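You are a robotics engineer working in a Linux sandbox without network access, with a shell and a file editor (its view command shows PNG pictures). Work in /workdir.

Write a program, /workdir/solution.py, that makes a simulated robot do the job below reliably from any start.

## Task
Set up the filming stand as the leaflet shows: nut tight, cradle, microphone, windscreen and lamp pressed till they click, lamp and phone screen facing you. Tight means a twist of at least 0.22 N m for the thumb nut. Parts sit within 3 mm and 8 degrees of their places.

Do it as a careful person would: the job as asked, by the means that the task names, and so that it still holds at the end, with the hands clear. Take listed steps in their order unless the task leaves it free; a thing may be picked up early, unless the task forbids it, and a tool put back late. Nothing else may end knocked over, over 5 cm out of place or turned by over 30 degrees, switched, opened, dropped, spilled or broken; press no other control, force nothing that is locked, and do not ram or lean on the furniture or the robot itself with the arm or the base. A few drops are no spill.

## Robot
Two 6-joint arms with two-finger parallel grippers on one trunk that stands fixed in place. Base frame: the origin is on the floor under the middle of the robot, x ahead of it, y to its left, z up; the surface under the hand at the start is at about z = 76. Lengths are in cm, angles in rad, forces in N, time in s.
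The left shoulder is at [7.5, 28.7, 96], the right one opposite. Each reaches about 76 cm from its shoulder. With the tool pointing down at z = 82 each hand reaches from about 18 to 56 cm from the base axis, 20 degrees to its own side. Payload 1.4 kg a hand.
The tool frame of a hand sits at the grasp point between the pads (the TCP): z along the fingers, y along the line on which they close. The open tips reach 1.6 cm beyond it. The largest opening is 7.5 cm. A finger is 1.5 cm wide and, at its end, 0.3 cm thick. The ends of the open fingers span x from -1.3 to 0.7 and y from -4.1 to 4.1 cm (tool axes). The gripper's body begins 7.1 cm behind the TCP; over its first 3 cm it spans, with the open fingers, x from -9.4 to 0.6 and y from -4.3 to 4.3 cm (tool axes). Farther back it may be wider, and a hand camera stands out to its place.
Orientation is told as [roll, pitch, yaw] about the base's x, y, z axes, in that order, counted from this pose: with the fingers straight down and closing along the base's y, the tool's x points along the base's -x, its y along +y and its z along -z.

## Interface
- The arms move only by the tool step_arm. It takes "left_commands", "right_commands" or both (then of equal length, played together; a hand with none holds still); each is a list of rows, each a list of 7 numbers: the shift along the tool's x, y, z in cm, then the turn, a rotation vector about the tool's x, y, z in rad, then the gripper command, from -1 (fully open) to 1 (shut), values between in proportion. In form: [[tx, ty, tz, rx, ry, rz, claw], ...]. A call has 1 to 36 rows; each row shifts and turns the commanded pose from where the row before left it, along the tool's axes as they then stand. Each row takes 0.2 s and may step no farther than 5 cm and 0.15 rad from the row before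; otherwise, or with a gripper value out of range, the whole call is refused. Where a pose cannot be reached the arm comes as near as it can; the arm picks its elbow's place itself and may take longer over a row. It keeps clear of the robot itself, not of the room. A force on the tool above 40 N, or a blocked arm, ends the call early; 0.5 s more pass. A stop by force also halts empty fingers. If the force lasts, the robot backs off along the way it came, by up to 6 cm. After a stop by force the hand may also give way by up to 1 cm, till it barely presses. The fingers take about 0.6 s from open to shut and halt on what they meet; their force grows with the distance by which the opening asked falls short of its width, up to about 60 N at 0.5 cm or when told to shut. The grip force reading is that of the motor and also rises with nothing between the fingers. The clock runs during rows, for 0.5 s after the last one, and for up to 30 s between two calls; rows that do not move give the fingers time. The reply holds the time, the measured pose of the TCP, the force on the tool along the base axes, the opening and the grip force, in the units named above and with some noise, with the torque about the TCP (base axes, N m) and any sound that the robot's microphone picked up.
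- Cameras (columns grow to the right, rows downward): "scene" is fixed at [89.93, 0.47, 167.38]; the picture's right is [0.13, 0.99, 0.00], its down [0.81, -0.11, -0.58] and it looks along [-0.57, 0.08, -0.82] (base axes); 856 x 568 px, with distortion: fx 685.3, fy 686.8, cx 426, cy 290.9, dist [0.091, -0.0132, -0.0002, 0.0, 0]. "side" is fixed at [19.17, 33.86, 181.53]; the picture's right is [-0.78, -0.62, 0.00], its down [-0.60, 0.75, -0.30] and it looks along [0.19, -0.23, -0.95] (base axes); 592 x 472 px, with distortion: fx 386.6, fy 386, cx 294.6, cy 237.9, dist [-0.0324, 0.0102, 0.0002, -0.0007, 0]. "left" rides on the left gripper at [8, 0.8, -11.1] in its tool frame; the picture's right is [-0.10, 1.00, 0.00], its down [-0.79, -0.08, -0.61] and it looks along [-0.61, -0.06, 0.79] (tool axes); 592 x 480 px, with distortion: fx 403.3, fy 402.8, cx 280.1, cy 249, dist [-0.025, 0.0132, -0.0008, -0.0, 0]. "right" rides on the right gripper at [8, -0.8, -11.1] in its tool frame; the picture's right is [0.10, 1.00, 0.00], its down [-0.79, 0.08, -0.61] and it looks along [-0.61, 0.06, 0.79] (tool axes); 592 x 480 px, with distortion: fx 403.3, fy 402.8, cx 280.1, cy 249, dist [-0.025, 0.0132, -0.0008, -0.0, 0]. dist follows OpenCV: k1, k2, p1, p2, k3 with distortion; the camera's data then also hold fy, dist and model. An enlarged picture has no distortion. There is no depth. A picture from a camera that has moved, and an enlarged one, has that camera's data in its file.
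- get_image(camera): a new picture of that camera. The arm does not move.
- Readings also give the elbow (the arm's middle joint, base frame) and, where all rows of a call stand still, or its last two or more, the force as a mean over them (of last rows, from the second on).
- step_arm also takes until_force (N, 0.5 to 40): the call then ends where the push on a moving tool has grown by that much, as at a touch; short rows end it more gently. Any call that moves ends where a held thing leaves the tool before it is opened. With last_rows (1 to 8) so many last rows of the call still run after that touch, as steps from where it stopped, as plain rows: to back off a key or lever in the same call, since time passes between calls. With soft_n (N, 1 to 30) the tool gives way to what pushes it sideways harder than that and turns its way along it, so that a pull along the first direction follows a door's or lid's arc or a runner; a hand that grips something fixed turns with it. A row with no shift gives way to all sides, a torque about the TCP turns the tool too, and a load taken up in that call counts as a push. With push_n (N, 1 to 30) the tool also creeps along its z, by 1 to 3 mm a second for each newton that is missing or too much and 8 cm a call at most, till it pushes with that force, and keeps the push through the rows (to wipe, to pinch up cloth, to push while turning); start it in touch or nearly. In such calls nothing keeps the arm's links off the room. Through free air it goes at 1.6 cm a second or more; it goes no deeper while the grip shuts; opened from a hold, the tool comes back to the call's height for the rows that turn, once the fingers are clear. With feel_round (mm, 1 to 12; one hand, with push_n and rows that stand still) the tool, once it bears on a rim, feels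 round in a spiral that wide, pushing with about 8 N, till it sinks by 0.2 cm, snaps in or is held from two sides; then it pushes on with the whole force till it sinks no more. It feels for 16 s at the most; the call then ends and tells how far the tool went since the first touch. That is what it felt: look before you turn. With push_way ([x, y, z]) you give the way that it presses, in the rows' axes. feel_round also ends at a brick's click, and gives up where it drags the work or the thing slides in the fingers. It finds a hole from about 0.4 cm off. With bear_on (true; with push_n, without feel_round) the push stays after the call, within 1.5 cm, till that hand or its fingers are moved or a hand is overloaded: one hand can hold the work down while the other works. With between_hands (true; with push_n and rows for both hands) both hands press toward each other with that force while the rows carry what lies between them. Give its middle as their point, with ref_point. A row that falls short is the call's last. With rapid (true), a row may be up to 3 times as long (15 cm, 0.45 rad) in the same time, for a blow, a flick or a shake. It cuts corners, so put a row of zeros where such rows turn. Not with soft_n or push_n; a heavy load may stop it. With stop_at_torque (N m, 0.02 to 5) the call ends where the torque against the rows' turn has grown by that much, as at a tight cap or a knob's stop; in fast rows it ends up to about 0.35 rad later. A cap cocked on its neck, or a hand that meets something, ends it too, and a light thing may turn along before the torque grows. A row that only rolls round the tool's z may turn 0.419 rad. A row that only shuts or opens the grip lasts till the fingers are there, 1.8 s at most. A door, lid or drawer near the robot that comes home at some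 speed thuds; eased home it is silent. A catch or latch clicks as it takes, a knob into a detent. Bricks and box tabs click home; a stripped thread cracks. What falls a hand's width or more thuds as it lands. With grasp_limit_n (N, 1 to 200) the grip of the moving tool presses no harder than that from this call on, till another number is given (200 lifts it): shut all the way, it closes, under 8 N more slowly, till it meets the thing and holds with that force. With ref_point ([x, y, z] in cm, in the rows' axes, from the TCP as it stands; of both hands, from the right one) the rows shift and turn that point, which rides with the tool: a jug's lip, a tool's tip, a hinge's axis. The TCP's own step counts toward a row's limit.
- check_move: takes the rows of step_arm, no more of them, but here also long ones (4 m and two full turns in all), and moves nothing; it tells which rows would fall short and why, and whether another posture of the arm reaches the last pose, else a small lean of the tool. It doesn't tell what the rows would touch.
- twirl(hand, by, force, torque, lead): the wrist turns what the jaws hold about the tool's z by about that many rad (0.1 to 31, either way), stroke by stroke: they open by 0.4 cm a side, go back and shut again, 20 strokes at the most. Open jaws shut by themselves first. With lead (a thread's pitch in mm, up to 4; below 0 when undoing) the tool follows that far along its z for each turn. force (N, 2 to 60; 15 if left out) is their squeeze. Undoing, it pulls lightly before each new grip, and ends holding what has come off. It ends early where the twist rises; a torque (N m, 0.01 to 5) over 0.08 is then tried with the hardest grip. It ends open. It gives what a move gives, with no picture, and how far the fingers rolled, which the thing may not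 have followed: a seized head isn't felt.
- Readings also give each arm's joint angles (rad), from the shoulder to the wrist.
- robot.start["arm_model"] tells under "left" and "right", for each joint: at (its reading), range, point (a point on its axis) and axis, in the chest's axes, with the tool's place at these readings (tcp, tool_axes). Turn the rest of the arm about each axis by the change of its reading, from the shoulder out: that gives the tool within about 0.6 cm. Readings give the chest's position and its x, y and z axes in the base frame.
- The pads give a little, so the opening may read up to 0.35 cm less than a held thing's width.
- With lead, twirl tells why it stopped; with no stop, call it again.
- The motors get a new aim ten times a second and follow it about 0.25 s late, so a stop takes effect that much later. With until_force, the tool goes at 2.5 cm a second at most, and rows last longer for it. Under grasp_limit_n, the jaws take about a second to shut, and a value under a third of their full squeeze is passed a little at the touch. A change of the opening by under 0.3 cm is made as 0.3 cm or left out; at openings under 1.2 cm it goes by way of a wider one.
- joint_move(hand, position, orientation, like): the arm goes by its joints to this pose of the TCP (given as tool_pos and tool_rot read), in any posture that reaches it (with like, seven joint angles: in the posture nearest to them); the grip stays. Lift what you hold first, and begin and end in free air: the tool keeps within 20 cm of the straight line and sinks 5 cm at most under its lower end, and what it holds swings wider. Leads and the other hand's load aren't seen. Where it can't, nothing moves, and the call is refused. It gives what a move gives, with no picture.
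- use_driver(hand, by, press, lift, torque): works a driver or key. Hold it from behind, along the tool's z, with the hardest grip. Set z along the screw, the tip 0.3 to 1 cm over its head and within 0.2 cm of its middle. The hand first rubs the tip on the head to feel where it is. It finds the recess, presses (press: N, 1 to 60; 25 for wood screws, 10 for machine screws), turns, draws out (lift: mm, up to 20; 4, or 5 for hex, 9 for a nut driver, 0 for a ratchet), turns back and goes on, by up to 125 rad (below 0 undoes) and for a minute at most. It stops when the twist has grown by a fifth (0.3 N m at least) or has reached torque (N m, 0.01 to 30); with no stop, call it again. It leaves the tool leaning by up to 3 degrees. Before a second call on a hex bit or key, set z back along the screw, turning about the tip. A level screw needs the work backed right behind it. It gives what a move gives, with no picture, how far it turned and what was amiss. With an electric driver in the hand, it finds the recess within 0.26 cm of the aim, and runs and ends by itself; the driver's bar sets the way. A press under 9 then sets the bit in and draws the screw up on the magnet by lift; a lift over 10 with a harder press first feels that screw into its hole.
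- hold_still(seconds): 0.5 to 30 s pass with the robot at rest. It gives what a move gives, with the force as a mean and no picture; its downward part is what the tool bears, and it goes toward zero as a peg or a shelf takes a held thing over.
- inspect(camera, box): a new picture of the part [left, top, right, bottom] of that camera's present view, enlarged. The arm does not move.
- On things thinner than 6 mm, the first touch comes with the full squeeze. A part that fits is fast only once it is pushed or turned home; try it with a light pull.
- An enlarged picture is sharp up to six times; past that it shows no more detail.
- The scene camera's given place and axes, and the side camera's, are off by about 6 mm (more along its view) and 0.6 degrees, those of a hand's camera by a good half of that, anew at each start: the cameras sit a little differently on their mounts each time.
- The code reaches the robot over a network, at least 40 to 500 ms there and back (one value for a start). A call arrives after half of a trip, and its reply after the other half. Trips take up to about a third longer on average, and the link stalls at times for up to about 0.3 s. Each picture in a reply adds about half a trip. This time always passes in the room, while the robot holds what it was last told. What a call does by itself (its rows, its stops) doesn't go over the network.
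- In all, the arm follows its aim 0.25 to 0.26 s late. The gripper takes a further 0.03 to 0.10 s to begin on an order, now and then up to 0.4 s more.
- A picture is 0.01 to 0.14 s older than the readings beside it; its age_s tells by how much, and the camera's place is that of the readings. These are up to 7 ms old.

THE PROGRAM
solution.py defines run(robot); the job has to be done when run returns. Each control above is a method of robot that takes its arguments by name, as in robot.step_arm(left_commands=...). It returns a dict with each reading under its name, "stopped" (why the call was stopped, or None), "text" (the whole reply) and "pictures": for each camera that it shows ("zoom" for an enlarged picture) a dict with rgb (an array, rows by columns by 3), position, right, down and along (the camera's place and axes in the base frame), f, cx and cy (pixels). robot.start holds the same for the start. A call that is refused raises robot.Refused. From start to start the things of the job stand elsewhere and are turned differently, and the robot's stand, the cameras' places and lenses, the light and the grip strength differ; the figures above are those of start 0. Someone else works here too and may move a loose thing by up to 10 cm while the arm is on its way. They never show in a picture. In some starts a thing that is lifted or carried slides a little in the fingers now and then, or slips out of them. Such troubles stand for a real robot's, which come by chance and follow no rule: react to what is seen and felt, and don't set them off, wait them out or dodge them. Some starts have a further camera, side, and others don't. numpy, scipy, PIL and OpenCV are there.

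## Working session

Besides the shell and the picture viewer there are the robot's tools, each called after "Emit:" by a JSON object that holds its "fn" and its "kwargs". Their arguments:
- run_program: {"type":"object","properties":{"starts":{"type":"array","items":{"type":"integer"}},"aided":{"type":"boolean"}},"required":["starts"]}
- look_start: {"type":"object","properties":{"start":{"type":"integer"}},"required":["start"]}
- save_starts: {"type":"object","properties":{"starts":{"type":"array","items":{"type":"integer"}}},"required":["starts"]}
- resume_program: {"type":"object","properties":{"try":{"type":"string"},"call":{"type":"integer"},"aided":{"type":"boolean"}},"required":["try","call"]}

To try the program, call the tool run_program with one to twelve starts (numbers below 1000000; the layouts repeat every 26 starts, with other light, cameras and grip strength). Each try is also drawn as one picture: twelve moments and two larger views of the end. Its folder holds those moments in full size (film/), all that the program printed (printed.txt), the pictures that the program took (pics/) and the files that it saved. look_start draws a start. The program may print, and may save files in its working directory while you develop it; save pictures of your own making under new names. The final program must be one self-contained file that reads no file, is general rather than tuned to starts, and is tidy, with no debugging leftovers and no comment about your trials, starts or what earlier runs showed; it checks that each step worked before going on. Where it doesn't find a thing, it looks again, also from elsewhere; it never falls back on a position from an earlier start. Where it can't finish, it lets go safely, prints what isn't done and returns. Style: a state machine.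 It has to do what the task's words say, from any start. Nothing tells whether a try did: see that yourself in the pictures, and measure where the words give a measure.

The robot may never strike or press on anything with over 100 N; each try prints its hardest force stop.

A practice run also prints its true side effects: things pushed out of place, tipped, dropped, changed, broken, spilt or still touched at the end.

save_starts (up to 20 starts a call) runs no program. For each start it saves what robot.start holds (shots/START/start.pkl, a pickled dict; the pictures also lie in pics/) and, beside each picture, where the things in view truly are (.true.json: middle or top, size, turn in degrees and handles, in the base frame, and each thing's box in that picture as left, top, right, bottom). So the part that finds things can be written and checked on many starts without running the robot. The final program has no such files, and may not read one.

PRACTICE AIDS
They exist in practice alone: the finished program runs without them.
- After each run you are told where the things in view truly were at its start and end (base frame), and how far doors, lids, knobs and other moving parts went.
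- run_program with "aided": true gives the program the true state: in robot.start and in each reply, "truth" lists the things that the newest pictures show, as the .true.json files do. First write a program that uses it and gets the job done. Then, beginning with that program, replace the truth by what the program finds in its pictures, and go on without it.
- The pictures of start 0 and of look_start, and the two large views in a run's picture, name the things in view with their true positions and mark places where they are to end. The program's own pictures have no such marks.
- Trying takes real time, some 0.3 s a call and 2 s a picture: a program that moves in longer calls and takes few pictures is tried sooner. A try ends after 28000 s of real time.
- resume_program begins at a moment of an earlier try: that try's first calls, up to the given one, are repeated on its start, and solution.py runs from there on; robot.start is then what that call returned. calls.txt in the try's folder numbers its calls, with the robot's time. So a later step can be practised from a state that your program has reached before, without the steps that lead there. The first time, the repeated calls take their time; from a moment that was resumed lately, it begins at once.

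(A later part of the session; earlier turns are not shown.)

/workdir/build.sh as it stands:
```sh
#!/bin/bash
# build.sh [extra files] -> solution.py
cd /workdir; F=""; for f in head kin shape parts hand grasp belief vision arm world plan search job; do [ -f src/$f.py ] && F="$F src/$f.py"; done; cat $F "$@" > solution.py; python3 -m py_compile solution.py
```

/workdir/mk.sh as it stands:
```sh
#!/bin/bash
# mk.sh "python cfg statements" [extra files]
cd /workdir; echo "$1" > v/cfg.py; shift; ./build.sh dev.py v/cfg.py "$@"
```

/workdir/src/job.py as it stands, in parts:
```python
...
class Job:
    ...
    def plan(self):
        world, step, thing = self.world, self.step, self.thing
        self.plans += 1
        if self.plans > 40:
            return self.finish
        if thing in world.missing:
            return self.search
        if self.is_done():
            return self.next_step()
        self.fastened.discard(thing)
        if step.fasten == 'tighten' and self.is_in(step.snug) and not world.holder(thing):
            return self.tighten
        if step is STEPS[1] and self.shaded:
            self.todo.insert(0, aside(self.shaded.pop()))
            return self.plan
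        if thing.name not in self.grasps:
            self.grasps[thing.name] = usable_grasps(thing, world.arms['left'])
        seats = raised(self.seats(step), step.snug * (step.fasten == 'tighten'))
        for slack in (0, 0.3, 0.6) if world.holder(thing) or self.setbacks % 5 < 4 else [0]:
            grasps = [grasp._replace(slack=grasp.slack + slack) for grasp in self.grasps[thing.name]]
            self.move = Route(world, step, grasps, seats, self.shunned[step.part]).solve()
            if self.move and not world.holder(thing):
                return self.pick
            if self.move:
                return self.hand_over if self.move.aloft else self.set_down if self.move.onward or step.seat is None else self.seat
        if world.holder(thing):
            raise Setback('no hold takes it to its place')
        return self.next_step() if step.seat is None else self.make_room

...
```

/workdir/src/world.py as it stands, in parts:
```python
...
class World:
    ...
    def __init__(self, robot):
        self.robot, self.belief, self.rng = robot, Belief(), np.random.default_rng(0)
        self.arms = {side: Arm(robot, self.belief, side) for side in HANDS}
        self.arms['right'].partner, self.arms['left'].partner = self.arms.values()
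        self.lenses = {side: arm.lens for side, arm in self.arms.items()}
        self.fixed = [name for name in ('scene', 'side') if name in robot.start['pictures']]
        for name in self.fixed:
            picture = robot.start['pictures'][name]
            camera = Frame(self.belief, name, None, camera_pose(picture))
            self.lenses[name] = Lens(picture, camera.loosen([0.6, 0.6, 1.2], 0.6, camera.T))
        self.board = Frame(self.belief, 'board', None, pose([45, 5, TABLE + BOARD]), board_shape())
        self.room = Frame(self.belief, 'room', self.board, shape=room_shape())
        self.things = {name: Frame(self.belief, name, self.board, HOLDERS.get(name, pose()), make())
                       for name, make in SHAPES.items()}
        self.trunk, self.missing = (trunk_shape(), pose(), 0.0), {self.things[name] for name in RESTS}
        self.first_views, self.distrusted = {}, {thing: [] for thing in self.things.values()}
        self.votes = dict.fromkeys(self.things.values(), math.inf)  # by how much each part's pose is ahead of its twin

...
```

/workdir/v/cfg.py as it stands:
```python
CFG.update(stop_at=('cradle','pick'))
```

```bash
cd /workdir && for r in runs/053*; do echo "--- $r"; awk '/nut square/{p=1} p' $r/log.txt | grep -E "skew|==|SETBACK|grip" | cut -c1-60 | awk '{printf "%s; ", $0} END{print ""}' | sed -e 's/clock [0-9]* real [0-9]* cpu [0-9]* *m*e*m* *[0-9]*//g' -e "s/\['right'\]/r/g" -e "s/\['left'\]/l/g" -e 's/  */ /g'; done
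```

```text
--- runs/053_start101
== 282 nut square ; 287 skew +1.91 ['left', 'right', 'scene', 'side']; 290 skew +1.92 r; 293 skew +1.97 r; 296 grip right 0.0 15 -> 3.0 9.9; 298 skew +2.21 r; 300 skew +2.06 r; 302 skew +1.81 r; 304 skew +1.64 r; 306 skew +1.29 r; 308 skew +1.00 r; 310 skew +0.72 r; == 313 nut tighten ; 326 grip right 0.0 9 -> 3.37 11.3; 334 grip right 0.0 45 -> 3.37 50.2; == 337 nut release ; == 341 nut square ; 346 skew +0.29 ['left', 'right', 'scene', 'side']; == 346 cradle plan ; == 346 cradle pick ; == 346 end ; 
--- runs/053_start102
== 284 nut square ; 289 skew +1.12 ['left', 'right', 'scene', 'side']; 292 skew +1.19 r; 295 skew +1.20 r; 297 grip right 0.0 15 -> 2.99 9.9; 299 skew +1.13 r; 301 skew +1.03 r; 303 skew +0.88 r; 305 skew +0.83 r; 307 skew +0.66 r; == 310 nut tighten ; 325 grip left 0.0 9 -> 3.38 12.7; 333 grip left 0.0 45 -> 3.38 41.4; == 338 nut release ; == 342 nut square ; 347 skew +0.41 ['left', 'right', 'scene', 'side']; == 347 cradle plan ; == 347 cradle pick ; == 347 end ; 
--- runs/053_start103
== 216 nut square ; 221 skew -1.33 ['left', 'right', 'scene', 'side']; 224 skew -1.28 r; 227 skew -1.28 r; 230 grip right 0.0 15 -> 2.97 14.1; 232 skew -0.43 r; 234 skew -0.25 r; 236 skew -0.06 r; 238 skew +0.35 r; 240 skew +0.65 r; == 243 nut tighten ; 258 grip left 0.0 9 -> 3.43 8.9; !! SETBACK stopped in row 22 (left hand): the held thing l; == 261 nut recover ; == 263 nut plan ; == 263 nut tighten ; 275 grip left 0.0 9 -> 3.43 6.5; 283 grip left 0.0 45 -> 3.36 41.9; == 286 nut release ; == 290 nut square ; 295 skew -0.10 ['left', 'right', 'scene', 'side']; == 295 cradle plan ; == 295 cradle pick ; == 295 end ; 
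--- runs/053_start107
== 267 nut square ; 272 skew -1.28 ['left', 'right', 'scene', 'side']; 275 skew -1.17 r; 277 skew -1.26 r; 280 grip right 0.0 15 -> 2.98 14.4; 282 skew -0.95 r; 284 skew -0.69 r; 286 skew -0.47 r; 288 skew -0.20 r; 290 skew +0.11 r; 292 skew +0.44 r; 294 skew +0.66 r; == 297 nut tighten ; 312 grip left 0.0 9 -> 3.36 11.8; 319 grip left 0.0 45 -> 3.38 39.8; == 330 nut release ; == 334 nut square ; 339 skew -0.55 ['left', 'right', 'scene', 'side']; == 339 cradle plan ; == 339 cradle pick ; == 339 end ; 
--- runs/053_start92
== 349 nut square ; 354 skew -1.13 ['left', 'right', 'scene', 'side']; 357 skew -1.18 r; 360 skew -1.17 r; 362 grip right 0.0 15 -> 3.14 16.3; 364 skew -0.81 r; 366 skew -0.57 r; 368 skew -0.37 r; 370 skew -0.13 r; 372 skew +0.08 r; 374 skew +0.45 r; 376 skew +0.54 r; == 379 nut tighten ; 390 grip left 0.0 9 -> 3.36 7.6; 397 grip left 0.0 45 -> 3.33 42.6; == 403 nut release ; == 407 nut square ; 412 skew -0.10 ['left', 'right', 'scene', 'side']; == 412 cradle plan ; == 412 cradle pick ; == 412 end ; 
--- runs/053_start99
== 355 nut square ; 360 skew -1.67 ['left', 'right', 'scene', 'side']; 363 skew -1.72 r; 365 skew -1.69 r; 368 grip right 0.0 15 -> 3.12 14.1; 370 skew -1.06 r; 372 skew -0.77 r; 374 skew -0.31 r; 376 skew +0.07 r; 378 skew +0.29 r; 380 skew +1.04 r; == 383 nut tighten ; 395 grip left 0.0 9 -> 3.43 12.6; 402 grip left 0.0 45 -> 3.38 44.7; == 413 nut release ; == 417 nut square ; 422 skew +0.14 ['left', 'right', 'scene', 'side']; == 422 cradle plan ; == 422 cradle pick ; == 422 end ; 
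```

```bash
cd /workdir && ./mk.sh pass && echo ok
```

```text
ok
```

Emit:
{"fn": "run_program", "kwargs": {"starts": [111,112,113,114,115,116,117,118,119,120]}}

```text
start 111: the program ran to its end; ended at 1325 s after 698 calls; force stops 0; side effects: none; picture: runs/054_start111/film.png
truly, at the start (base frame, cm): shutter remote middle [44.6, -29.0, 77.5], turned -147.0 degrees; cross bar middle [35.0, 4.0, 78.4], turned -90.0 degrees; pink phone middle [54.5, -27.0, 84.2], turned 0.0 degrees; thumb nut middle [37.6, -16.4, 77.6], turned 39.0 degrees; phone cradle middle [47.0, -18.3, 77.7], turned -99.0 degrees; microphone middle [39.3, 26.2, 77.9], turned -80.0 degrees; foam windscreen middle [40.4, 31.9, 78.9], turned -109.0 degrees; small ring lamp middle [54.0, 35.0, 87.6], turned -90.0 degrees; filming stand work board middle [47.0, 5.0, 78.0], turned -90.0 degrees; filming stand foot middle [52.0, 5.0, 82.6], turned -90.0 degrees; dragon t-shirt middle [45.4, -70.4, 80.1], its own corners (two of the hem, then the upper outer ends) [[31.9, -66.0, 76.2], [45.5, -68.6, 76.1], [36.9, -78.0, 76.3], [38.5, -62.6, 76.1]], the middle of its top edge [59.4, -71.3, 76.9], 13% lying open
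truly, at the end (base frame, cm): shutter remote middle [49.3, 4.9, 78.9], turned -91.0 degrees; cross bar middle [54.8, 2.9, 83.4], turned -90.0 degrees; pink phone middle [54.8, -8.6, 91.8], turned -89.0 degrees; thumb nut middle [54.8, 5.0, 84.6], turned 62.0 degrees; phone cradle middle [54.8, -8.6, 85.0], turned 91.0 degrees; microphone middle [54.9, 15.4, 86.6], turned 165.0 degrees; foam windscreen middle [54.9, 15.4, 90.0], turned -82.0 degrees; small ring lamp middle [54.8, 5.0, 95.7], turned -89.0 degrees
cradle: it lies the other way round
cradle: it does not show where it was
The stand is set up.

start 112: the program ran to its end; ended at 1244 s after 595 calls; force stops 0; side effects: none; picture: runs/054_start112/film.png
truly, at the start (base frame, cm): shutter remote middle [34.1, -20.3, 77.5], turned 178.0 degrees; cross bar middle [30.0, 14.0, 78.4], turned -90.0 degrees; pink phone middle [49.5, -17.0, 84.2], turned 0.0 degrees; thumb nut middle [57.5, -7.2, 77.6], turned 165.0 degrees; phone cradle middle [38.7, -12.3, 77.7], turned -173.0 degrees; microphone middle [43.5, 36.9, 77.9], turned -97.0 degrees; foam windscreen middle [27.7, 45.4, 78.9], turned -96.0 degrees; small ring lamp middle [49.0, 45.0, 87.6], turned -90.0 degrees; filming stand work board middle [42.0, 15.0, 78.0], turned -90.0 degrees; filming stand foot middle [47.0, 15.0, 82.6], turned -90.0 degrees; leaflet middle [72.0, 15.0, 89.3], turned -90.0 degrees
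truly, at the end (base frame, cm): shutter remote middle [43.3, 13.5, 78.9], turned -74.0 degrees; cross bar middle [49.3, 13.1, 83.4], turned -70.0 degrees; pink phone middle [53.4, 2.4, 91.9], turned -71.0 degrees; thumb nut middle [48.7, 15.0, 84.6], turned 175.0 degrees; phone cradle middle [53.3, 2.3, 85.1], turned -71.0 degrees; microphone middle [45.1, 24.9, 86.6], turned -164.0 degrees; foam windscreen middle [45.1, 24.9, 90.0], turned -180.0 degrees; small ring lamp middle [48.7, 15.0, 95.7], turned -74.0 degrees; dragon t-shirt middle [40.4, -60.4, 80.1], its own corners (two of the hem, then the upper outer ends) [[26.9, -56.0, 76.2], [40.5, -58.6, 76.1], [31.9, -68.0, 76.3], [33.5, -52.6, 76.1]], the middle of its top edge [54.4, -61.3, 76.9], 13% lying open; filming stand work board middle [42.0, 15.0, 78.0], turned -90.0 degrees; filming stand foot middle [46.0, 14.2, 82.6], turned -73.0 degrees
nut: stopped in row 3 (left hand): the held thing left the tool; the commanded pose is now the measured one
The stand is set up.

start 113: the program ran to its end; ended at 1407 s after 749 calls; force stops 0; side effects: none; picture: runs/054_start113/film.png
truly, at the start (base frame, cm): shutter remote middle [63.3, -28.1, 77.5], turned 18.0 degrees; cross bar middle [35.0, 4.0, 78.4], turned -90.0 degrees; pink phone middle [54.5, -27.0, 84.2], turned 0.0 degrees; thumb nut middle [36.7, -15.8, 77.6], turned -14.0 degrees; phone cradle middle [57.4, -35.0, 77.7], turned 12.0 degrees; microphone middle [45.7, 32.5, 77.9], turned -137.0 degrees; foam windscreen middle [37.3, 30.7, 78.9], turned 72.0 degrees; small ring lamp middle [54.0, 35.0, 87.6], turned -90.0 degrees; filming stand work board middle [47.0, 5.0, 78.0], turned -90.0 degrees;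 filming stand foot middle [52.0, 5.0, 82.6], turned -90.0 degrees
truly, at the end (base frame, cm): shutter remote middle [49.2, 5.0, 78.9], turned -90.0 degrees; cross bar middle [54.8, 3.0, 83.4], turned -90.0 degrees; pink phone middle [54.8, -8.6, 91.8], turned -95.0 degrees; thumb nut middle [54.8, 5.0, 84.6], turned 10.0 degrees; phone cradle middle [54.8, -8.5, 85.0], turned 85.0 degrees; microphone middle [54.9, 15.5, 86.6], turned -159.0 degrees; foam windscreen middle [54.9, 15.5, 90.0], turned 75.0 degrees; small ring lamp middle [54.8, 5.0, 95.7], turned -89.0 degrees
truly, parts that move: laptop lid turns from 0 (shut) to 125 (open) degrees: 110.1 at the start, 110.1 to 110.1 on the way, 110.1 at the end
remote: the fingers missed it
remote: the fingers missed it
remote: no hold can take it
remote: it lies the other way round
remote: the fingers missed it
The stand is set up.

start 114: the program ran to its end; ended at 1308 s after 674 calls; force stops 0; side effects: none; picture: runs/054_start114/film.png
truly, at the start (base frame, cm): shutter remote middle [50.3, -37.6, 77.5], turned -171.0 degrees; cross bar middle [40.0, -1.0, 78.4], turned -90.0 degrees; pink phone middle [59.5, -32.0, 84.2], turned 0.0 degrees; thumb nut middle [40.6, -22.4, 77.6], turned -38.0 degrees; phone cradle middle [53.7, -24.9, 77.7], turned 103.0 degrees; microphone middle [42.1, 19.6, 77.9], turned -175.0 degrees; foam windscreen middle [45.4, 32.3, 78.9], turned 119.0 degrees; small ring lamp middle [59.0, 30.0, 87.6], turned -90.0 degrees; filming stand work board middle [52.0, 0.0, 78.0], turned -90.0 degrees; filming stand foot middle [57.0, 0.0, 82.6], turned -90.0 degrees
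truly, at the end (base frame, cm): shutter remote middle [54.2, 0.0, 78.9], turned -91.0 degrees; cross bar middle [59.9, -2.0, 83.4], turned -89.0 degrees; pink phone middle [60.1, -13.6, 91.9], turned -89.0 degrees; thumb nut middle [59.8, 0.0, 84.6], turned -75.0 degrees; phone cradle middle [60.1, -13.5, 85.1], turned 91.0 degrees; microphone middle [59.6, 10.5, 86.6], turned -163.0 degrees; foam windscreen middle [59.6, 10.5, 90.0], turned 133.0 degrees; small ring lamp middle [59.8, 0.0, 95.7], turned -90.0 degrees
cradle: it does not show where it was
The stand is set up.

start 115: the program ran to its end; ended at 1487 s after 814 calls; force stops 0; side effects: none; picture: runs/054_start115/film.png
truly, at the start (base frame, cm): shutter remote middle [41.2, -30.4, 77.5], turned 116.0 degrees; cross bar middle [40.0, 4.0, 78.4], turned -90.0 degrees; pink phone middle [59.5, -27.0, 84.2], turned 0.0 degrees; thumb nut middle [42.9, -13.7, 77.6], turned -57.0 degrees; phone cradle middle [35.1, -16.1, 77.7], turned 103.0 degrees; microphone middle [50.5, 28.9, 77.9], turned -86.0 degrees; foam windscreen middle [37.7, 33.6, 78.9], turned 109.0 degrees; small ring lamp middle [59.0, 35.0, 87.6], turned -90.0 degrees; filming stand work board middle [52.0, 5.0, 78.0], turned -90.0 degrees; filming stand foot middle [57.0, 5.0, 82.6], turned -90.0 degrees
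truly, at the end (base frame, cm): shutter remote middle [54.2, 5.0, 78.9], turned -90.0 degrees; cross bar middle [59.9, 3.0, 83.4], turned -90.0 degrees; pink phone middle [59.5, -27.0, 84.2], turned 0.0 degrees; thumb nut middle [59.8, 5.0, 84.6], turned -54.0 degrees; phone cradle middle [59.8, -8.5, 85.1], turned 88.0 degrees; microphone middle [59.9, 15.5, 86.6], turned 164.0 degrees; foam windscreen middle [59.9, 15.5, 90.0], turned 58.0 degrees; small ring lamp middle [59.0, 35.0, 87.6], turned -90.0 degrees
Not done: phone, lamp

start 116: the program ran to its end; ended at 1074 s after 567 calls; force stops 0; side effects: none; picture: runs/054_start116/film.png
truly, at the start (base frame, cm): shutter remote middle [53.4, -31.9, 77.5], turned -12.0 degrees; cross bar middle [30.0, 4.0, 78.4], turned -90.0 degrees; pink phone middle [49.5, -27.0, 84.2], turned 0.0 degrees; thumb nut middle [43.3, -20.1, 77.6], turned -139.0 degrees; phone cradle middle [28.3, -22.3, 77.7], turned 110.0 degrees; microphone middle [33.4, 27.5, 77.9], turned 167.0 degrees; foam windscreen middle [39.0, 28.5, 78.9], turned 164.0 degrees; small ring lamp middle [49.0, 35.0, 87.6], turned -90.0 degrees; filming stand work board middle [42.0, 5.0, 78.0], turned -90.0 degrees; filming stand foot middle [47.0, 5.0, 82.6], turned -90.0 degrees
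truly, at the end (base frame, cm): shutter remote middle [44.2, 5.0, 78.9], turned -90.0 degrees; cross bar middle [49.9, 3.0, 83.4], turned -90.0 degrees; pink phone middle [49.7, -8.5, 91.9], turned -91.0 degrees; thumb nut middle [49.8, 5.0, 84.6], turned -175.0 degrees; phone cradle middle [49.9, -8.5, 85.1], turned 89.0 degrees; microphone middle [49.7, 15.5, 86.5], turned -166.0 degrees; foam windscreen middle [49.7, 15.4, 90.0], turned 63.0 degrees; small ring lamp middle [49.8, 5.0, 95.7], turned -90.0 degrees; filming stand work board middle [42.0, 5.0, 78.0], turned -90.0 degrees
truly, parts that move: laptop lid turns from 0 (shut) to 125 (open) degrees: 110.1 at the start, 110.1 to 110.1 on the way, 110.1 at the end
nut: it does not show where it was
The stand is set up.

start 117: the program ran to its end; ended at 1119 s after 573 calls; force stops 0; side effects: none; picture: runs/054_start117/film.png
truly, at the start (base frame, cm): shutter remote middle [38.5, -24.1, 77.5], turned 124.0 degrees; cross bar middle [30.0, 9.0, 78.4], turned -90.0 degrees; pink phone middle [49.5, -22.0, 84.2], turned 0.0 degrees; thumb nut middle [45.5, -4.9, 77.6], turned 159.0 degrees; phone cradle middle [54.7, -3.8, 77.7], turned -9.0 degrees; microphone middle [43.3, 25.2, 77.9], turned -129.0 degrees; foam windscreen middle [27.9, 39.1, 78.9], turned 116.0 degrees; small ring lamp middle [49.0, 40.0, 87.6], turned -90.0 degrees; filming stand work board middle [42.0, 10.0, 78.0], turned -90.0 degrees; filming stand foot middle [47.0, 10.0, 82.6], turned -90.0 degrees
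truly, at the end (base frame, cm): shutter remote middle [44.2, 10.0, 78.9], turned -90.0 degrees; cross bar middle [49.9, 8.0, 83.4], turned -90.0 degrees; pink phone middle [49.9, -3.5, 91.8], turned -91.0 degrees; thumb nut middle [49.8, 10.0, 84.6], turned 168.0 degrees; phone cradle middle [50.0, -3.5, 85.0], turned 89.0 degrees; microphone middle [49.8, 20.5, 86.6], turned 177.0 degrees; foam windscreen middle [49.8, 20.5, 90.0], turned -23.0 degrees; small ring lamp middle [49.8, 10.0, 95.7], turned -90.0 degrees; filming stand work board middle [42.0, 10.0, 78.0], turned -90.0 degrees; dragon t-shirt middle [40.4, -65.4, 80.1], its own corners (two of the hem, then the upper outer ends) [[26.9, -61.0, 76.2], [40.5, -63.6, 76.1], [31.9, -73.0, 76.3], [33.5, -57.6, 76.1]], the middle of its top edge [54.4, -66.3, 76.9], 13% lying open; filming stand foot middle [47.0, 10.0, 82.6], turned -90.0 degrees
The stand is set up.

start 118: the program ran to its end; ended at 1252 s after 671 calls; force stops 0; side effects: none; picture: runs/054_start118/film.png
truly, at the start (base frame, cm): shutter remote middle [50.2, -34.9, 77.5], turned -74.0 degrees; cross bar middle [40.0, -1.0, 78.4], turned -90.0 degrees; pink phone middle [59.5, -32.0, 84.2], turned 0.0 degrees; thumb nut middle [51.0, -17.7, 77.6], turned 56.0 degrees; phone cradle middle [40.2, -22.7, 77.7], turned 24.0 degrees; microphone middle [51.0, 15.4, 78.0], turned -42.0 degrees; foam windscreen middle [46.7, 24.6, 78.9], turned -100.0 degrees; small ring lamp middle [59.0, 30.0, 87.6], turned -90.0 degrees; filming stand work board middle [52.0, 0.0, 78.0], turned -90.0 degrees; filming stand foot middle [57.0, 0.0, 82.6], turned -90.0 degrees
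truly, at the end (base frame, cm): shutter remote middle [54.1, 0.0, 78.9], turned -90.0 degrees; cross bar middle [59.8, -2.0, 83.4], turned -90.0 degrees; pink phone middle [59.8, -13.6, 91.9], turned -93.0 degrees; thumb nut middle [59.8, 0.0, 84.6], turned 31.0 degrees; phone cradle middle [59.8, -13.5, 85.0], turned 87.0 degrees; microphone middle [59.8, 10.5, 86.6], turned 165.0 degrees; foam windscreen middle [59.8, 10.5, 90.0], turned -84.0 degrees; small ring lamp middle [59.8, 0.0, 95.7], turned -89.0 degrees
phone: the fingers are held up
The stand is set up.

start 119: the program ran to its end; ended at 1187 s after 645 calls; force stops 0; side effects: none; picture: runs/054_start119/film.png
truly, at the start (base frame, cm): shutter remote middle [54.5, -38.6, 77.5], turned -71.0 degrees; cross bar middle [35.0, -1.0, 78.4], turned -90.0 degrees; pink phone middle [54.5, -32.0, 84.2], turned 0.0 degrees; thumb nut middle [53.0, -21.9, 77.6], turned 39.0 degrees; phone cradle middle [33.2, -27.6, 77.7], turned -158.0 degrees; microphone middle [46.8, 21.9, 77.9], turned -20.0 degrees; foam windscreen middle [35.2, 24.7, 78.9], turned 177.0 degrees; small ring lamp middle [54.0, 30.0, 87.6], turned -90.0 degrees; filming stand work board middle [47.0, 0.0, 78.0], turned -90.0 degrees; filming stand foot middle [52.0, 0.0, 82.6], turned -90.0 degrees
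truly, at the end (base frame, cm): shutter remote middle [49.2, 0.0, 78.9], turned -90.0 degrees; cross bar middle [54.9, -2.0, 83.4], turned -89.0 degrees; pink phone middle [55.0, -13.7, 91.9], turned -90.0 degrees; thumb nut middle [54.8, 0.0, 84.6], turned 48.0 degrees; phone cradle middle [55.0, -13.6, 85.1], turned 90.0 degrees; microphone middle [54.7, 10.5, 86.6], turned 156.0 degrees; foam windscreen middle [54.7, 10.5, 90.0], turned -138.0 degrees; small ring lamp middle [54.8, 0.0, 95.7], turned -90.0 degrees
The stand is set up.

start 120: the program ran to its end; ended at 1301 s after 596 calls; force stops 0; side effects: none; picture: runs/054_start120/film.png
truly, at the start (base frame, cm): shutter remote middle [56.2, -28.5, 77.5], turned -128.0 degrees; cross bar middle [35.0, 9.0, 78.4], turned -90.0 degrees; pink phone middle [54.5, -22.0, 84.2], turned 0.0 degrees; thumb nut middle [61.8, -7.4, 77.6], turned -28.0 degrees; phone cradle middle [29.1, -1.3, 77.3], turned 92.0 degrees; microphone middle [48.5, 27.7, 77.9], turned 103.0 degrees; foam windscreen middle [38.0, 36.4, 78.9], turned -91.0 degrees; small ring lamp middle [54.0, 40.0, 87.6], turned -90.0 degrees; filming stand work board middle [47.0, 10.0, 78.0], turned -90.0 degrees; filming stand foot middle [52.0, 10.0, 82.6], turned -90.0 degrees
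truly, at the end (base frame, cm): shutter remote middle [49.2, 10.0, 78.9], turned -90.0 degrees; cross bar middle [54.9, 8.0, 83.4], turned -89.0 degrees; pink phone middle [54.8, -3.6, 91.9], turned -90.0 degrees; thumb nut middle [54.8, 10.0, 84.6], turned -5.0 degrees; phone cradle middle [55.0, -3.5, 85.1], turned 90.0 degrees; microphone middle [54.7, 20.5, 86.6], turned -122.0 degrees; foam windscreen middle [54.7, 20.5, 90.0], turned -160.0 degrees; small ring lamp middle [54.8, 10.0, 95.7], turned -90.0 degrees; dragon t-shirt middle [45.4, -65.4, 80.1], its own corners (two of the hem, then the upper outer ends) [[31.9, -61.0, 76.2], [45.5, -63.6, 76.1], [36.9, -73.0, 76.3], [38.5, -57.6, 76.1]], the middle of its top edge [59.4, -66.3, 76.9], 13% lying open
cradle: no hold can take it
The stand is set up.
```

```bash
cd /workdir && grep -n -E "^==|SETBACK|skew" runs/054_start112/log.txt | sed -e 's/real.*//' | awk '/nut pick/{p=1} /cradle pick/{p=0} p' | head -70
```

```text
56:== 82 nut pick clock 166 
65:== 99 nut plan clock 197 
67:== 99 nut seat clock 197 
76:== 119 nut tighten clock 228 
122:== 213 nut release clock 499 
124:== 217 nut square clock 503 
125:  222 skew -1.24 ['left', 'right', 'scene', 'side']
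126:  225 skew -1.17 ['left']
128:  228 skew -1.17 ['left']
132:  233 skew -0.90 ['left']
134:  235 skew -0.39 ['left']
136:  237 skew -0.04 ['left']
138:  239 skew +0.29 ['left']
140:  241 skew +0.37 ['left']
142:  243 skew +0.77 ['left']
144:== 246 nut tighten clock 558 
163:== 272 nut release clock 611 
165:== 276 nut square clock 615 
166:  281 skew +2.77 ['left', 'right', 'scene', 'side']
167:  284 skew +2.87 ['left']
169:  287 skew +2.84 ['left']
173:  292 skew +2.67 ['left']
175:  294 skew +2.42 ['left']
177:  296 skew +2.03 ['left']
179:  298 skew +1.72 ['left']
181:  300 skew +1.45 ['left']
183:  302 skew +1.17 ['left']
185:  304 skew +1.04 ['left']
187:  306 skew +0.86 ['left']
189:  308 skew +0.61 ['left']
191:== 311 nut tighten clock 681 
202:  !! SETBACK stopped in row 3 (left hand): the held thing left the tool; the commanded pose is now the measured one
203:== 334 nut recover clock 728 
204:== 336 nut plan clock 732 
205:== 336 nut tighten clock 732 
220:== 362 nut release clock 784 
222:== 366 nut square clock 788 
223:== 367 cradle plan clock 796 
```

```bash
cd /workdir && awk '/phone plan/{p=1} p' runs/054_start115/log.txt | cut -c1-230 | head -40
```

```text
== 490 microphone plan clock 942 real 1497 cpu 129 mem 412
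  route L2.1[-1.   0.   2.7] [50.  28.2 78.4] h95 l15 > [58.4 14.5 86.1] h14 l75 cost 2.7
== 490 microphone pick clock 942 real 1498 cpu 130 mem 412
  495 see microphone 0.65 v81 [left:0.54 scene:0.63] togrip [  3.2   5.5 -75.7]mm [-0.8  0.3  0.2]
  497 settle False in 2 err [-2.5  1.1 -3.2] 1.2deg margin 0.46
  498 see microphone 0.71 v114 [left:0.57] togrip [ -0.5  -1.6 -24.8]mm [0.9 0.1 0.5]
  499 settle True in 1 err [ 0.3  0.2 -1.4] 0.2deg margin 0.56
  500 see microphone 0.72 v157 [left:0.65] togrip [-0.1  0.6  0.3]mm [ 0.1 -0.  -0.1]
  500 settle True in 0 err [ 0.6 -0.  -0.4] 0.1deg margin 0.56
  501 grip left 0.0 45 -> 1.98 43.6
  504 see microphone 0.73 v157 [left:0.55 scene:0.68] inhand 
== 504 microphone plan clock 967 real 1526 cpu 135 mem 412
  route L2.1[-0.9  0.   2.7] [50.9 28.3 81.2] h92 l14 > [58.4 14.6 86.1] h13 l75 cost 1.8
== 504 microphone seat clock 967 real 1526 cpu 135 mem 412
  508 see microphone 0.73 v157 [left:0.54 scene:0.74] inhand [0.1 0.1 0.1]mm [ 0.3  0.2 -0.5] toseat [-0.5 -1.5 35.1]mm [ 0.1  1.  -1.5] sd [0.4  0.37 0.31]
  509 settle True in 1 err [-0.7 -0.3  0.2] 0.3deg margin 0.63
  512 see microphone 0.71 v157 [left:0.79 scene:0.59 side:0.72] inhand [0. 0. 0.]mm [ 0.   0.  -0.4] toseat [-0.5 -0.6 11.5]mm [-0.3 -0.1 -0.5] sd [0.27 0.26 0.26]
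  514 settle True in 2 err [-0.4  0.   0.1] 0.6deg margin 0.62
    515 push rows 4 F [-1.6  0.8  1. ] M [0.   0.04 0.02] w 1.98 off [-0.5  0.1  3.7]
  518 see microphone 0.70 v157 [left:0.69 scene:0.55 side:0.72] inhand [ 0.1 -0.1  0.1]mm [-0.1 -0.1 -0.5] toseat [-0.5 -0.   3.7]mm [-0.3 -0.3 -0.4] sd [0.27 0.27 0.27]
== 518 microphone press clock 987 real 1556 cpu 139 mem 412
    519 push rows 3 F [-1.1  1.   6.5] M [ 0.    0.   -0.03] w 1.98 off [-1.4 -0.7 -1. ]
    520 push rows 3 F [0.5 0.4 9.5] M [ 0.02 -0.05 -0.04] w 1.98 off [-0.5  1.3 -2.4]
    521 push rows 3 F [0.5 0.7 8.7] M [-0.04 -0.12  0.  ] w 1.98 off [-2.9 -0.7 -4. ]
    522 push rows 3 F [ 2.3  0.  11.8] M [-0.02 -0.11 -0.04] w 1.98 off [-2.4  1.2 -5.2]
    523 push rows 3 F [ 2.  -1.2 14. ] M [-0.03 -0.19  0.01] w 1.98 off [-4.6 -0.5 -7. ]
   >> 524 heard: snap
    524 push rows 3 F [ 3.9 -0.7 14.9] M [-0.08 -0.3   0.04] w 1.98 off [ -5.2   1.2 -10.5]
    525 push rows 6 F [-0.6  1.  -0.1] M [ 0.04  0.02 -0.07] w 1.98 off [0.6 2.  1.2]
== 525 microphone release clock 999 real 1580 cpu 139 mem 412
  529 see microphone 0.56 v157 [left:0.68 scene:0.61] toseat [-0.2  0.3  0. ]mm [ 0.2  0.2 -0.3] sd [0.35 0.35 0.31]
== 529 windscreen plan clock 1002 real 1586 cpu 140 mem 412
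  route L3.4[-0.3 -0.6  2.3] [36.8 32.5 78.8] h60 l34 > [58.7 14.8 89.7] h-1 l33 cost 1.7
== 529 windscreen pick clock 1002 real 1587 cpu 141 mem 412
  533 see windscreen 0.86 [left:0.73 scene:0.82] togrip [-13.3  -1.5 -83.4]mm [ 0.5 -0.1  0.7]
  535 settle False in 2 err [-2.7  1.3 -2.5] 1.0deg margin 0.73
  536 see windscreen 0.79 [left:0.69] togrip [  2.5   1.8 -36.8]mm [-0.8  0.2  0.3]
  537 settle True in 1 err [-0.2  1.3 -0.5] 0.6deg margin 0.71
  538 see windscreen 0.79 [left:0.67] togrip [-0.  -0.4  0.4]mm [-0.3  0.3  0.4]
  538 settle True in 0 err [ 0.4  0.  -0.3] 0.6deg margin 0.71
```

```bash
cd /workdir && awk '/== [0-9]+ phone plan/{p=1} p' runs/054_start115/log.txt | cut -c1-200 | head -30
```

```text
== 562 phone plan clock 1056 real 1664 cpu 148 mem 412
  route R0.8[-0.   0.4 12.4] [ 58.3 -27.7  88.9] h-1 l29 > [ 45.8   2.  107.8] h96 l61 ^ L7.2[-1.5  0.   7. ] [ 43.3   7.  107.2] h0 l100 > [57.5 -9.2 91.1] h-2 l102 cost 16.3
== 562 phone pick clock 1056 real 1668 cpu 151 mem 412
  567 see phone 0.67 vinf [right:0.54 scene:0.64] togrip [  -7.2   10.1 -110.2]mm [ 2.5 -2.1 -6.9]
== 568 phone plan clock 1078 real 1684 cpu 152 mem 412
  route R0.8[-0.   0.4 12.4] [ 58.4 -27.9  88.8] h5 l28 > [ 45.8   2.  107.8] h96 l61 ^ L7.2[-1.5  0.   7. ] [ 43.3   7.  107.2] h0 l100 > [57.5 -9.2 91.1] h-2 l102 cost 16.6
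== 568 phone pick clock 1078 real 1688 cpu 155 mem 412
  572 see phone 0.69 vinf [right:0.53 scene:0.63] togrip [  -8.7    5.8 -109.1]mm [-0.2 -0.3 -0.4]
  573 settle True in 1 err [-0.2 -1.7  0.1] 0.4deg margin 0.59
  574 see phone 0.47 vinf [right:0.44] togrip [  1.   -0.5 -64.2]mm [ 2.  -0.9  6.4]
== 575 phone plan clock 1090 real 1700 cpu 157 mem 412
  route R0.8[-0.   0.4 12.4] [ 58.5 -27.7  88.8] h10 l28 > [ 45.8   2.  107.8] h96 l61 ^ L7.2[-1.5  0.   7. ] [ 43.3   7.  107.2] h0 l100 > [57.5 -9.2 91.1] h-2 l102 cost 16.6
== 575 phone pick clock 1090 real 1703 cpu 160 mem 412
  579 see phone 0.66 vinf [right:0.55 scene:0.64] togrip [ -10.8    0.7 -106.9]mm [-1.9  0.7 -5.7]
== 580 phone plan clock 1098 real 1711 cpu 161 mem 412
  route R0.8[-0.   0.4 12.4] [ 58.4 -27.9  88.8] h5 l28 > [ 45.8   2.  107.8] h96 l61 ^ L7.2[-1.5  0.   7. ] [ 43.3   7.  107.2] h0 l100 > [57.5 -9.2 91.1] h-2 l102 cost 16.6
== 580 phone pick clock 1098 real 1714 cpu 163 mem 412
  584 see phone 0.68 vinf [right:0.53 scene:0.64] togrip [  -8.1    1.8 -105.6]mm [0.6 0.7 0.3]
  585 settle True in 1 err [-0.1 -0.6 -0.2] 0.2deg margin 0.59
  586 see phone 0.41 vinf [right:0.48] togrip [  0.8  -2.1 -64.1]mm [ 1.4 -0.7  6.1]
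== 587 phone plan clock 1110 real 1724 cpu 165 mem 412
  route R0.8[-0.   0.4 12.4] [ 58.5 -27.7  88.7] h9 l27 > [ 45.8   2.  107.8] h96 l61 ^ L7.2[-1.5  0.   7. ] [ 43.3   7.  107.2] h0 l100 > [57.5 -9.1 91.1] h-2 l102 cost 16.6
== 587 phone pick clock 1110 real 1727 cpu 168 mem 412
  591 see phone 0.66 vinf [right:0.54 scene:0.65] togrip [ -10.1    0.7 -108. ]mm [-1.4  0.5 -5.8]
== 592 phone plan clock 1119 real 1734 cpu 169 mem 412
  route R0.8[-0.   0.4 12.4] [ 58.4 -27.9  88.8] h5 l28 > [ 45.8   2.  107.8] h96 l61 ^ L7.2[-1.5  0.   7. ] [ 43.3   7.  107.2] h0 l100 > [57.5 -9.1 91.1] h-2 l102 cost 16.6
== 592 phone pick clock 1119 real 1737 cpu 172 mem 412
  596 see phone 0.66 vinf [right:0.54 scene:0.65] togrip [  -7.2    1.2 -105.3]mm [0.  0.6 0.2]
  597 settle True in 1 err [ 0.5 -0.1 -0.3] 0.1deg margin 0.58
  598 see phone 0.45 vinf [right:0.48] togrip [  0.3  -0.3 -62.4]mm [ 2.1 -0.3  6.5]
```

```bash
cd /workdir && sed -n '106,123p;144,164p;191,222p' runs/054_start112/log.txt | cut -c1-170
```

```text
    191 push rows 27 F [-1.   0.1  0.6] M [0.06 0.07 0.06] w 3.36 off [0.  0.  1.7]
  195 see nut 0.65 [left:0.68 right:0.80] toseat [0.  0.  0.8]mm [ 0.3  0.1 -5. ] sd [0.22 0.22 0.28]
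  197 grip left 0.0 9 -> 3.36 7.1
    198 push rows 27 F [-3.6  1.3  0.5] M [0.11 0.04 0.06] w 3.36 off [0.  0.  0.8]
  202 see nut 0.71 [left:0.67 right:0.79] toseat [-0.   0.  -0.1]mm [ 0.3  0.1 -5. ] sd [0.22 0.22 0.27]
  203 settle True in 1 err [ 0.1 -0.5  1.1] 0.5deg margin 0.58
  204 grip left 0.0 45 -> 3.33 39.5
    205 push rows 2 F [ 1.2 -0.8  0. ] M [ 0.18 -0.07  0.06] w 3.33 off [-0.   0.  -0.1]
    206 push rows 2 F [2.7 0.2 0.7] M [-0.17  0.15  0.06] w 3.33 off [-0.   0.  -0.1]
    207 push rows 2 F [-2.1  0.8  0.6] M [-0.03 -0.06  0.07] w 3.33 off [-0.   0.  -0.1]
    208 push rows 2 F [-3.2  0.2  0.9] M [ 0.05 -0.09  0.1 ] w 3.33 off [-0.   0.  -0.1]
    209 push rows 2 F [-2.8  0.1  2.1] M [ 0.02 -0.15  0.22] w 3.33 off [-0.   0.  -0.1]
    210 push rows 2 F [-3.6  1.2 -1.4] M [ 0.02 -0.16  0.25] w 3.33 off [-0.   0.  -0.1]
    211 push rows 2 F [-3.2  0.5 -3.1] M [ 0.   -0.1   0.37] w 3.33 off [-0.   0.  -0.1]
    212 push rows 2 F [-4.3  0.2 -0.2] M [ 0.03 -0.14  0.45] w 3.33 off [-0.   0.  -0.1]
    213 push rows 1 F [-1.4  1.2  0.4] M [-0.07  0.02  0.16] w 3.33 off [-0.   0.  -0.1]
== 213 nut release clock 499 real 789 cpu 60 mem 369
  217 see nut 0.55 [left:0.66 scene:0.76] toseat [ 0.1  0.  -0.2]mm [ 0.2 -0.  -0.1] sd [0.27 0.26 0.38]
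== 246 nut tighten clock 558 real 890 cpu 71 mem 369
  250 see nut 0.56 [left:0.65 scene:0.77] toseat [ 0.1  0.1 -0.2]mm [ 0.3 -0.2  5.1] sd [0.3  0.27 0.31]
  252 settle True in 2 err [ 0.7  1.  -0.1] 0.6deg margin 0.47
  253 see nut 0.56 [left:0.66] toseat [ 0.1  0.  -0.3]mm [ 0.3 -0.3  5.2] sd [0.3  0.27 0.32]
  254 settle True in 1 err [0.9 0.3 1.6] 0.3deg margin 0.58
  255 see nut 0.67 [left:0.67] toseat [ 0.1 -0.  -0.4]mm [ 0.1 -0.2  5.2] sd [0.31 0.27 0.31]
  256 settle True in 1 err [ 0.6  0.9 -0.8] 0.5deg margin 0.58
  258 grip left 0.0 9 -> 3.39 6.0
    259 push rows 30 F [-3.   0.4 -0.5] M [0.   0.01 0.08] w 3.43 off [ 0.1 -0.  -0.4]
  263 see nut 0.71 [left:0.55 right:0.60] toseat [-0.1 -0.  -0.2]mm [ 0.1 -0.2  5.2] sd [0.23 0.23 0.31]
  264 settle True in 1 err [-0.6  0.7  0.7] 1.0deg margin 0.59
  265 grip left 0.0 45 -> 3.36 40.5
    266 push rows 2 F [-0.7 -0.8 -0.7] M [ 0.24 -0.01  0.21] w 3.36 off [-0.1 -0.  -0.2]
    267 push rows 2 F [-2.5  0.4 -0.5] M [ 0.29 -0.06  0.16] w 3.33 off [-0.1 -0.  -0.2]
    268 push rows 2 F [ 1.6 -0.7 -0.2] M [ 0.07 -0.03  0.28] w 3.33 off [-0.1 -0.  -0.2]
    269 push rows 2 F [ 1.9 -2.2  0.4] M [ 0.03 -0.03  0.32] w 3.33 off [-0.1 -0.  -0.2]
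    270 push rows 2 F [ 1.9 -1.   0.9] M [ 0.2  -0.06  0.4 ] w 3.29 off [-0.1 -0.  -0.2]
    271 push rows 2 F [-4.1 -0.7 -0.7] M [ 0.19 -0.09  0.43] w 3.29 off [-0.1 -0.  -0.2]
    272 push rows 1 F [-4.  -1.1  0.4] M [ 0.11 -0.12  0.05] w 3.29 off [-0.1 -0.  -0.2]
== 272 nut release clock 611 real 973 cpu 75 mem 369
  276 see nut 0.55 [left:0.65 scene:0.77] toseat [ 0.1 -0.  -0.1]mm [-0.1  0.1  0.1] sd [0.28 0.26 0.39]
== 311 nut tighten clock 681 real 1101 cpu 91 mem 369
  315 see nut 0.55 [left:0.64 scene:0.78] toseat [ 0.1  0.1 -0.1]mm [ 0.4 -0.1  2.6] sd [0.3  0.27 0.31]
  316 settle True in 1 err [ 1.5  0.6 -0.2] 0.6deg margin 0.48
  317 see nut 0.51 [left:0.66] toseat [ 0.1  0.1 -0.1]mm [ 0.5 -0.1  2.7] sd [0.3  0.28 0.33]
  319 settle False in 2 err [ 3.5 -1.6  3. ] 0.5deg margin 0.59
  320 see nut 0.69 [left:0.69] toseat [ 0.   0.  -0.3]mm [0.3 0.1 2.6] sd [0.3  0.27 0.31]
  323 settle False in 3 err [ 1.8 -1.1  1.6] 0.4deg margin 0.58
  325 grip left 0.0 9 -> 3.39 12.4
    326 push rows 30 F [-4.1  1.8 -0.5] M [-0.04 -0.06  0.14] w 3.43 off [ 0.   0.  -0.3]
  330 see nut 0.63 [left:0.63 side:0.75] toseat [-0.1 -0.  -0.2]mm [ 0.1 -0.   2.6] sd [0.22 0.25 0.29]
   >> 332 stopped in row 3 (left hand): the held thing left the tool; the commanded pose is now the measured one
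  !! SETBACK stopped in row 3 (left hand): the held thing left the tool; the commanded pose is now the measured one
== 334 nut recover clock 728 real 1168 cpu 95 mem 369
== 336 nut plan clock 732 real 1171 cpu 95 mem 369
== 336 nut tighten clock 732 real 1171 cpu 95 mem 369
  340 see nut 0.57 [left:0.63 scene:0.76] toseat [ 0.1 -0.1 -0.2]mm [-0.1  0.1 -7.4] sd [0.3  0.28 0.32]
  342 settle False in 2 err [ 4.4 -2.4  9.5] 0.9deg margin 0.49
  343 see nut 0.51 [left:0.64] toseat [-0.  -0.1 -0.2]mm [-0.   0.  -7.3] sd [0.3  0.28 0.33]
  345 settle False in 2 err [ 3.6 -2.4  4. ] 1.3deg margin 0.61
  346 see nut 0.68 [left:0.68] toseat [-0.  -0.1 -0.3]mm [-0.   0.1 -7.3] sd [0.3  0.27 0.31]
  349 settle True in 3 err [-0.7 -0.3 -0.8] 0.2deg margin 0.63
  351 grip left 0.0 9 -> 3.43 11.9
    352 push rows 32 F [-3.7  1.3  0.3] M [-0.01 -0.01  0.11] w 3.43 off [-0.  -0.1 -0.3]
  356 see nut 0.73 [left:0.69 right:0.79] toseat [-0.1 -0.1 -0.1]mm [ 0.   0.1 -7.3] sd [0.23 0.22 0.29]
  358 settle False in 2 err [0.9 0.8 3.6] 0.3deg margin 0.63
  359 grip left 0.0 45 -> 3.29 40.1
    360 push rows 2 F [ 2.6 -1.3 -0.1] M [-0.03  0.06  0.36] w 3.29 off [-0.1 -0.1 -0.1]
    361 push rows 2 F [ 1.  -1.9  0.3] M [ 0.06 -0.1   0.41] w 3.29 off [-0.1 -0.1 -0.1]
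    362 push rows 1 F [ 2.8 -1.1 -0.3] M [-0.01  0.03  0.1 ] w 3.29 off [-0.1 -0.1 -0.1]
== 362 nut release clock 784 real 1243 cpu 99 mem 369
  366 see nut 0.56 [left:0.65 scene:0.77] toseat [ 0.1 -0.  -0.1]mm [-0.   0.2  0.3] sd [0.28 0.26 0.38]
== 366 nut square clock 788 real 1249 cpu 100 mem 369
```

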